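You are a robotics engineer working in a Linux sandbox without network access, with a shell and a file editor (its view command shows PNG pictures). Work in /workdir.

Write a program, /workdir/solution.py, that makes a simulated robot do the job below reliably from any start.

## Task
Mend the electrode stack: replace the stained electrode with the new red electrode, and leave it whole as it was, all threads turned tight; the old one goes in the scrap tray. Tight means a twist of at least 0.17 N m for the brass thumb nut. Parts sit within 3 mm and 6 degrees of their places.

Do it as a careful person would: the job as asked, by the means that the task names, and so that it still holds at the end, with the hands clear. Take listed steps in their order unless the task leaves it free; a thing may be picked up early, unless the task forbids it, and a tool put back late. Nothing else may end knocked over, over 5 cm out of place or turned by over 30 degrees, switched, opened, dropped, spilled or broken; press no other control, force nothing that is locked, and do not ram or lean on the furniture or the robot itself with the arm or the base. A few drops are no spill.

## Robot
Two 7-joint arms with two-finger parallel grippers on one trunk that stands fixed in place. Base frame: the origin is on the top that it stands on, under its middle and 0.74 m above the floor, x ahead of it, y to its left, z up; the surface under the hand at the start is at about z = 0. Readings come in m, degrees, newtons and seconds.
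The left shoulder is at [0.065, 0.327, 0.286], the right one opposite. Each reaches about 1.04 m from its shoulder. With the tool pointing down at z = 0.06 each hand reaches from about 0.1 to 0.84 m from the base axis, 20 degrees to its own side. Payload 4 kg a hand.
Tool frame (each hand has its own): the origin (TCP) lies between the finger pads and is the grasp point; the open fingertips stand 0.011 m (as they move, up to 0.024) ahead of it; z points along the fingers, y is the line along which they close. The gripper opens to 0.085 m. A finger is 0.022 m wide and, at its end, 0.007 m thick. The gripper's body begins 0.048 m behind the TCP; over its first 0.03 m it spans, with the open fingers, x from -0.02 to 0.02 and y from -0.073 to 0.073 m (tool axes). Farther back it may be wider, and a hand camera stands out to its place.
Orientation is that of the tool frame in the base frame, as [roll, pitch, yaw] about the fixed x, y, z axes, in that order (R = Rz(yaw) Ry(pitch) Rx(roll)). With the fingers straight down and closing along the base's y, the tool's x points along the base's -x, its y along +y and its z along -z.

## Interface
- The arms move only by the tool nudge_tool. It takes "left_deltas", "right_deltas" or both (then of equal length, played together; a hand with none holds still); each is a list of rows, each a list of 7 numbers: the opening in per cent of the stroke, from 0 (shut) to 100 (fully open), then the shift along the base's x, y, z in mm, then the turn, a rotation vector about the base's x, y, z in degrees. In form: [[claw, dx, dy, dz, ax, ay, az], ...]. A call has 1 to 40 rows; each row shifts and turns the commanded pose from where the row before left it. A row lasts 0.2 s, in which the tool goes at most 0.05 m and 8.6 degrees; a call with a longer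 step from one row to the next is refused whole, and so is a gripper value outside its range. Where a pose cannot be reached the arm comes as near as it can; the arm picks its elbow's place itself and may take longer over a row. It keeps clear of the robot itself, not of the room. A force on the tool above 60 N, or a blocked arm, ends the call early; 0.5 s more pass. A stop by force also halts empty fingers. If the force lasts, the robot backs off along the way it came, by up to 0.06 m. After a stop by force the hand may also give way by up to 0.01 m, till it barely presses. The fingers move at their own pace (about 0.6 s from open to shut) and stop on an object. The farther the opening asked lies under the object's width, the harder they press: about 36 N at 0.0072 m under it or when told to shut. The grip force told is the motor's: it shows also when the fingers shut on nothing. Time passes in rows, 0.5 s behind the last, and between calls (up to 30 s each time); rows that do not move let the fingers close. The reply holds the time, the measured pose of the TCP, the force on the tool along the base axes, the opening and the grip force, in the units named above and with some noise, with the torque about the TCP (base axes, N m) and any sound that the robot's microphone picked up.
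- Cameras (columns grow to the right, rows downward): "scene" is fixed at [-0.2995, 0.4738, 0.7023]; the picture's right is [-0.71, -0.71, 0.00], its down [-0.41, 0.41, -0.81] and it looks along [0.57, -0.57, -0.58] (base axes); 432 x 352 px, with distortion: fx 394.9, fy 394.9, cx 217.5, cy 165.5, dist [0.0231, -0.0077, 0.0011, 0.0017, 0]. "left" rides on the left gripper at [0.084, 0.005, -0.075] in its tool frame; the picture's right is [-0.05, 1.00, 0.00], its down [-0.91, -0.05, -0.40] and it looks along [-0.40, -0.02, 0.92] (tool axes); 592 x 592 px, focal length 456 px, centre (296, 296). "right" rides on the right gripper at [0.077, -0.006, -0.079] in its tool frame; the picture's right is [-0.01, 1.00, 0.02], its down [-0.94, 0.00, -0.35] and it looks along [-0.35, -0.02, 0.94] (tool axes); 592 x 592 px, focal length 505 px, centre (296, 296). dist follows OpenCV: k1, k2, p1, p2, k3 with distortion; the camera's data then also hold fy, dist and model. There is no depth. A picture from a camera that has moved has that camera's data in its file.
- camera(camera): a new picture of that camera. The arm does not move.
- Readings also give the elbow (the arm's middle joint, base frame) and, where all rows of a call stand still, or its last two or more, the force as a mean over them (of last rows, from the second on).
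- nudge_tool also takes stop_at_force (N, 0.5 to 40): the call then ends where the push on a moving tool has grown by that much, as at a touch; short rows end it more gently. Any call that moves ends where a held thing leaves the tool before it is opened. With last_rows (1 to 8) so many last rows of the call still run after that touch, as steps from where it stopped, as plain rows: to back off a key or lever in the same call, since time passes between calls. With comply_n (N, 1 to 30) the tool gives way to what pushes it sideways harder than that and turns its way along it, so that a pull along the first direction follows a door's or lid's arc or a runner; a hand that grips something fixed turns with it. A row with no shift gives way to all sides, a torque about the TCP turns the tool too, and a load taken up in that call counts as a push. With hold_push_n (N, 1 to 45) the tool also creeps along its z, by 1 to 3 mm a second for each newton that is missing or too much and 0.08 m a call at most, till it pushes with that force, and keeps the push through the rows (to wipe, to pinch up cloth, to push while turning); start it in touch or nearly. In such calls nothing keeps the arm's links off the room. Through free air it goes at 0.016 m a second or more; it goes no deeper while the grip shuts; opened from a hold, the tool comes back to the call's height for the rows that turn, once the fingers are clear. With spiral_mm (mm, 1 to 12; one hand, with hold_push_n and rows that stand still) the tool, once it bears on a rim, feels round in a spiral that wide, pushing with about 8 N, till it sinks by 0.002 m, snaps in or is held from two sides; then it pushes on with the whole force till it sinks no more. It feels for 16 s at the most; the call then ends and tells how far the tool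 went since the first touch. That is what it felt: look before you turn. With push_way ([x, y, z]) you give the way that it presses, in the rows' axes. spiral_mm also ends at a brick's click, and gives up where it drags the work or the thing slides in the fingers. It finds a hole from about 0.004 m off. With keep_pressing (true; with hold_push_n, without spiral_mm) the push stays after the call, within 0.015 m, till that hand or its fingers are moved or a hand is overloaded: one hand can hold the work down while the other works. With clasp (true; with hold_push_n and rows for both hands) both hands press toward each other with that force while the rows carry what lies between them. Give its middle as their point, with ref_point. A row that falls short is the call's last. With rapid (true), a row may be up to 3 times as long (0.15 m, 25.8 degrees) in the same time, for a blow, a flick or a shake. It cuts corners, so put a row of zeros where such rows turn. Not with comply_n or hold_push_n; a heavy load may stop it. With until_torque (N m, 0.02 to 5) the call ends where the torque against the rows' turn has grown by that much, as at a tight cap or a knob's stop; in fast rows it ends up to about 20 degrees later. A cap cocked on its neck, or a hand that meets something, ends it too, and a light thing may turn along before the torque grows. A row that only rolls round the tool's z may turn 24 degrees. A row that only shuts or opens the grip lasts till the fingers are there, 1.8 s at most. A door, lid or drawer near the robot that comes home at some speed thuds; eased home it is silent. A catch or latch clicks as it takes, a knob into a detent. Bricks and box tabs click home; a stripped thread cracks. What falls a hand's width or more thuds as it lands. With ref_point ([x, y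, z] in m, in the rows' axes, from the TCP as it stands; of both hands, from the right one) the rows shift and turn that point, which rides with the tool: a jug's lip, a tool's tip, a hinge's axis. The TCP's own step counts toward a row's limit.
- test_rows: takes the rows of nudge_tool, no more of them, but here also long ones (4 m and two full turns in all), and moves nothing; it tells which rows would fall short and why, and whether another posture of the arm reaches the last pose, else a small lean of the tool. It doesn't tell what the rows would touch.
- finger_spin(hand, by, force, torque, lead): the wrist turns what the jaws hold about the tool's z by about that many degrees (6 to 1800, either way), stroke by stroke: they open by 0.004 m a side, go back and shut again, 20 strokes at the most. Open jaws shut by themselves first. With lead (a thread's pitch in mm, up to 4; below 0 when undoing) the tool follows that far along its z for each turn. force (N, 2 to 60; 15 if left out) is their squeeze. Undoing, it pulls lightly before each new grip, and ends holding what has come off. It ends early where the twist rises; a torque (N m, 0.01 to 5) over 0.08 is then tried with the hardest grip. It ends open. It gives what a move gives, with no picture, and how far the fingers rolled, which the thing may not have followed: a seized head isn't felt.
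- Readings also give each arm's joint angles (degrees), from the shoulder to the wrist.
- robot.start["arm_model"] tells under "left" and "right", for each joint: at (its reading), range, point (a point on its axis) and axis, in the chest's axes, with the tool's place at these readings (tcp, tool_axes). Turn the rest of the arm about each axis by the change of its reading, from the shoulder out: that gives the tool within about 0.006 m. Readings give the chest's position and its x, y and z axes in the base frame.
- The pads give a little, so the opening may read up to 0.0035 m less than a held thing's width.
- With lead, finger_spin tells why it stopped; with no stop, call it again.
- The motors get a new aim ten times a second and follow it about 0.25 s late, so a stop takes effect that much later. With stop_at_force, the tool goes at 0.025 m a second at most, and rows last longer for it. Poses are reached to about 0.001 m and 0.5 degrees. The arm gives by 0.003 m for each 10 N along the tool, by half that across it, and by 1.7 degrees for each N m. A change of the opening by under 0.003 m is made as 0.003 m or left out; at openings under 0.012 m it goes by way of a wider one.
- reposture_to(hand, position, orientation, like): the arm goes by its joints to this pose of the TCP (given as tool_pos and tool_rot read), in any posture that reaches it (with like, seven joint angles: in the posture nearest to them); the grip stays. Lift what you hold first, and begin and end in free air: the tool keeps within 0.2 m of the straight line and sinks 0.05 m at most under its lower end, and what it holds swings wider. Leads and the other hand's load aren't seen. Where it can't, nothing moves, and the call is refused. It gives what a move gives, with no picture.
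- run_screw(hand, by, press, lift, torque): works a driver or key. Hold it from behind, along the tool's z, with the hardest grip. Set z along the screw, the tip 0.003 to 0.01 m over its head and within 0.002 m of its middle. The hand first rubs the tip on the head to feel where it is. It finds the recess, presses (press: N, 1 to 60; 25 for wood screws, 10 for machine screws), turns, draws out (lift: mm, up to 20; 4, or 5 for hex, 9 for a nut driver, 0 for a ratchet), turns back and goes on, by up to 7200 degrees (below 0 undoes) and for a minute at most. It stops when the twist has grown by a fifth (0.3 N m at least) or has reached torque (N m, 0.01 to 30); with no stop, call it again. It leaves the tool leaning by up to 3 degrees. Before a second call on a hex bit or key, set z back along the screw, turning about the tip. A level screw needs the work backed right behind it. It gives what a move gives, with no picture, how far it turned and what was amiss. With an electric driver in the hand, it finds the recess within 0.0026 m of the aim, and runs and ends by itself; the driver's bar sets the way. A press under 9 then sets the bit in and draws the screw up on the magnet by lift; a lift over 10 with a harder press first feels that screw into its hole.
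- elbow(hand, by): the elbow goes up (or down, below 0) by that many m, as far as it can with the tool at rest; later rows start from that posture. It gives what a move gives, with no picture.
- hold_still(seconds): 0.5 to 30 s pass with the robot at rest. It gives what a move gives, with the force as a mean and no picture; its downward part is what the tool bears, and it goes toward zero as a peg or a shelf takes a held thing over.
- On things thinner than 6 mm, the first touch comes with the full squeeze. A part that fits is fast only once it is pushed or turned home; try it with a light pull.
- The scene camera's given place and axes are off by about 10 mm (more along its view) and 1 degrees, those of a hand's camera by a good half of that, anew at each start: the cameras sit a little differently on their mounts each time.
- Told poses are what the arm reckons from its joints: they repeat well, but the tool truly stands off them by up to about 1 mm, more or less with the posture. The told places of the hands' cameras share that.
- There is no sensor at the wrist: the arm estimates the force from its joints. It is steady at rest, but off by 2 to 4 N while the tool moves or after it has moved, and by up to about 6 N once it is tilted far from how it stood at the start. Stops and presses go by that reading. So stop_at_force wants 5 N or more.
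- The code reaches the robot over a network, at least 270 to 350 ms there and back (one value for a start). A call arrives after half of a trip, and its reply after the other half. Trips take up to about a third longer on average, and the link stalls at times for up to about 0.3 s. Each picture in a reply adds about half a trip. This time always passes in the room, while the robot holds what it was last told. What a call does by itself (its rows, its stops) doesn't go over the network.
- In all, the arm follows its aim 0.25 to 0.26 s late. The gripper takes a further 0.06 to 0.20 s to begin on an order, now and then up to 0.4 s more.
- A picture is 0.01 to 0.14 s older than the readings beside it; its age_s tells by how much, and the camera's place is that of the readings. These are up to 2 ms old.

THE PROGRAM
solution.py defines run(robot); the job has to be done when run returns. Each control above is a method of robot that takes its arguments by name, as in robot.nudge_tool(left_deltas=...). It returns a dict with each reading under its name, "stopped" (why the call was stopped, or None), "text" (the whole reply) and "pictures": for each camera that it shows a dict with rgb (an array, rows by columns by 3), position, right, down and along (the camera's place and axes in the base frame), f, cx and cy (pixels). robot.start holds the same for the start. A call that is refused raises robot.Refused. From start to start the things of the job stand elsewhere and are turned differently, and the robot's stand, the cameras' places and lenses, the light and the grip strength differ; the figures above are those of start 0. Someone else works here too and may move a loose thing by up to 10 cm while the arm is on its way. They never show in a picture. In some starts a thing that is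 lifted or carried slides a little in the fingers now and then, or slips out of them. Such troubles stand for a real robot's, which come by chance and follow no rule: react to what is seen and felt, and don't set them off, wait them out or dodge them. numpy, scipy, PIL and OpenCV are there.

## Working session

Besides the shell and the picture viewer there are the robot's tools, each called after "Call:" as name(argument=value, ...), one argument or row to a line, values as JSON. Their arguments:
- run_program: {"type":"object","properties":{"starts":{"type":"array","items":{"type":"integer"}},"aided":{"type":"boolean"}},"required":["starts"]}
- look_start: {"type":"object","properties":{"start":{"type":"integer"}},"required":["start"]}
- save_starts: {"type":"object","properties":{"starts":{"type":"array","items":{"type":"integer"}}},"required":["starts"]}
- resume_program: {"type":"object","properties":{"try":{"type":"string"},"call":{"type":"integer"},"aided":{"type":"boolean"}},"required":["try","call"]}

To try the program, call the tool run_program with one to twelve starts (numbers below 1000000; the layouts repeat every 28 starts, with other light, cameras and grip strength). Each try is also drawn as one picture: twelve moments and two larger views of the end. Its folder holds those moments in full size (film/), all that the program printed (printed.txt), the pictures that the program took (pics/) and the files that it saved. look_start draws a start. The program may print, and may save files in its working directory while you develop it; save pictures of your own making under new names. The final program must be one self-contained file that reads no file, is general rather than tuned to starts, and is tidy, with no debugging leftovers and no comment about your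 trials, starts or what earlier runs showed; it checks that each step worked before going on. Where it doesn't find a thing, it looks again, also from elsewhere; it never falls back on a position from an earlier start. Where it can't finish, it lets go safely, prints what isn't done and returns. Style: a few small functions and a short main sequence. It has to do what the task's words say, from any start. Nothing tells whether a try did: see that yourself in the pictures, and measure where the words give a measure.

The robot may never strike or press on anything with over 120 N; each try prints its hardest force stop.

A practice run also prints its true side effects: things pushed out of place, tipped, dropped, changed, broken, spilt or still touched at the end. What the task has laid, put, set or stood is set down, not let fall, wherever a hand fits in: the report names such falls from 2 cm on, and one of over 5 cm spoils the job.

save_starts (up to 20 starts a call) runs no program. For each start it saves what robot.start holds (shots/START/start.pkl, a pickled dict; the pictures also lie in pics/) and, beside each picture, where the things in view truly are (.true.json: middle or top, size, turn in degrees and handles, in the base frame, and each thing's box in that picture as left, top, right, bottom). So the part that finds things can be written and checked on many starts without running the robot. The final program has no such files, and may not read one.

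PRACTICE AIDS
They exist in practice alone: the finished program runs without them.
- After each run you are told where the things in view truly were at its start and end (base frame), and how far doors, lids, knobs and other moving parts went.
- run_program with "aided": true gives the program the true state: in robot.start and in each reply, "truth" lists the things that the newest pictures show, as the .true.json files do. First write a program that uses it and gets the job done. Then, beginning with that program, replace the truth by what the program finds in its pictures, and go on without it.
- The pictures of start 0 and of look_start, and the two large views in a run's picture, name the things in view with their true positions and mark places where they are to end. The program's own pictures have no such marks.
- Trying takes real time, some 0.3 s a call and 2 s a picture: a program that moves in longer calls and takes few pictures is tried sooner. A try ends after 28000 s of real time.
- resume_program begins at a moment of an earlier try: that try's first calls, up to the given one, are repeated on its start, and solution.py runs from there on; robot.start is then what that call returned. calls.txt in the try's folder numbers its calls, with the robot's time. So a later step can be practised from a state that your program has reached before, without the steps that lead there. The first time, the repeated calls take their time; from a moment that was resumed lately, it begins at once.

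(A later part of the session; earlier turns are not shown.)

View /workdir/dev/ends_057.png

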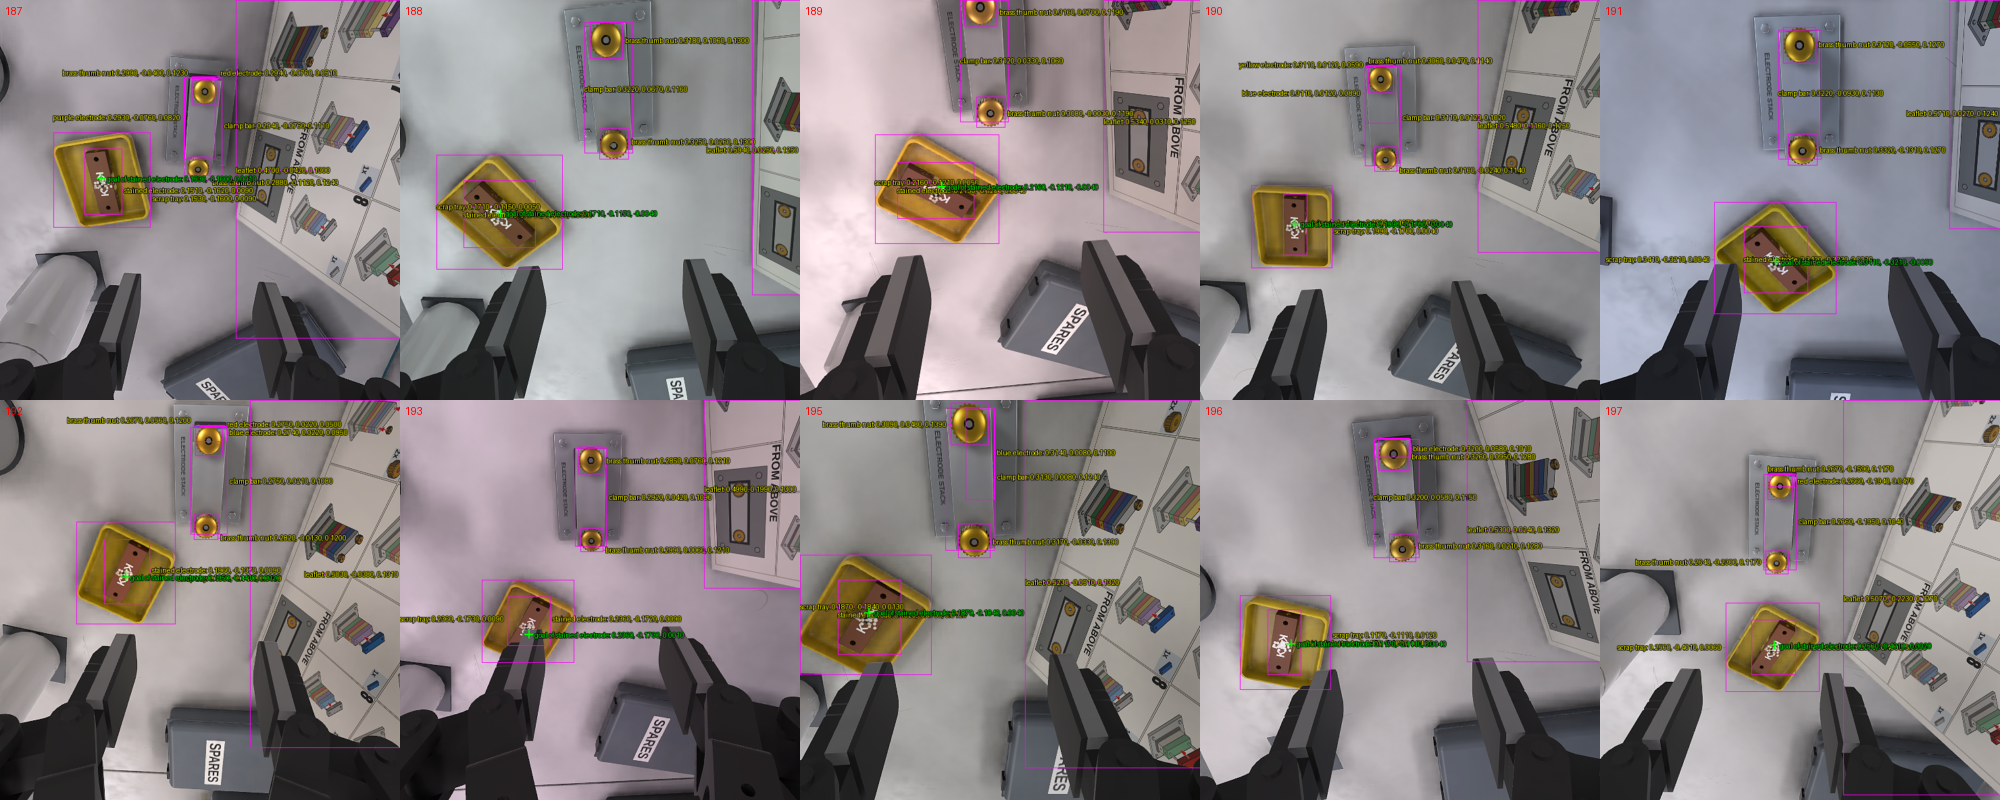

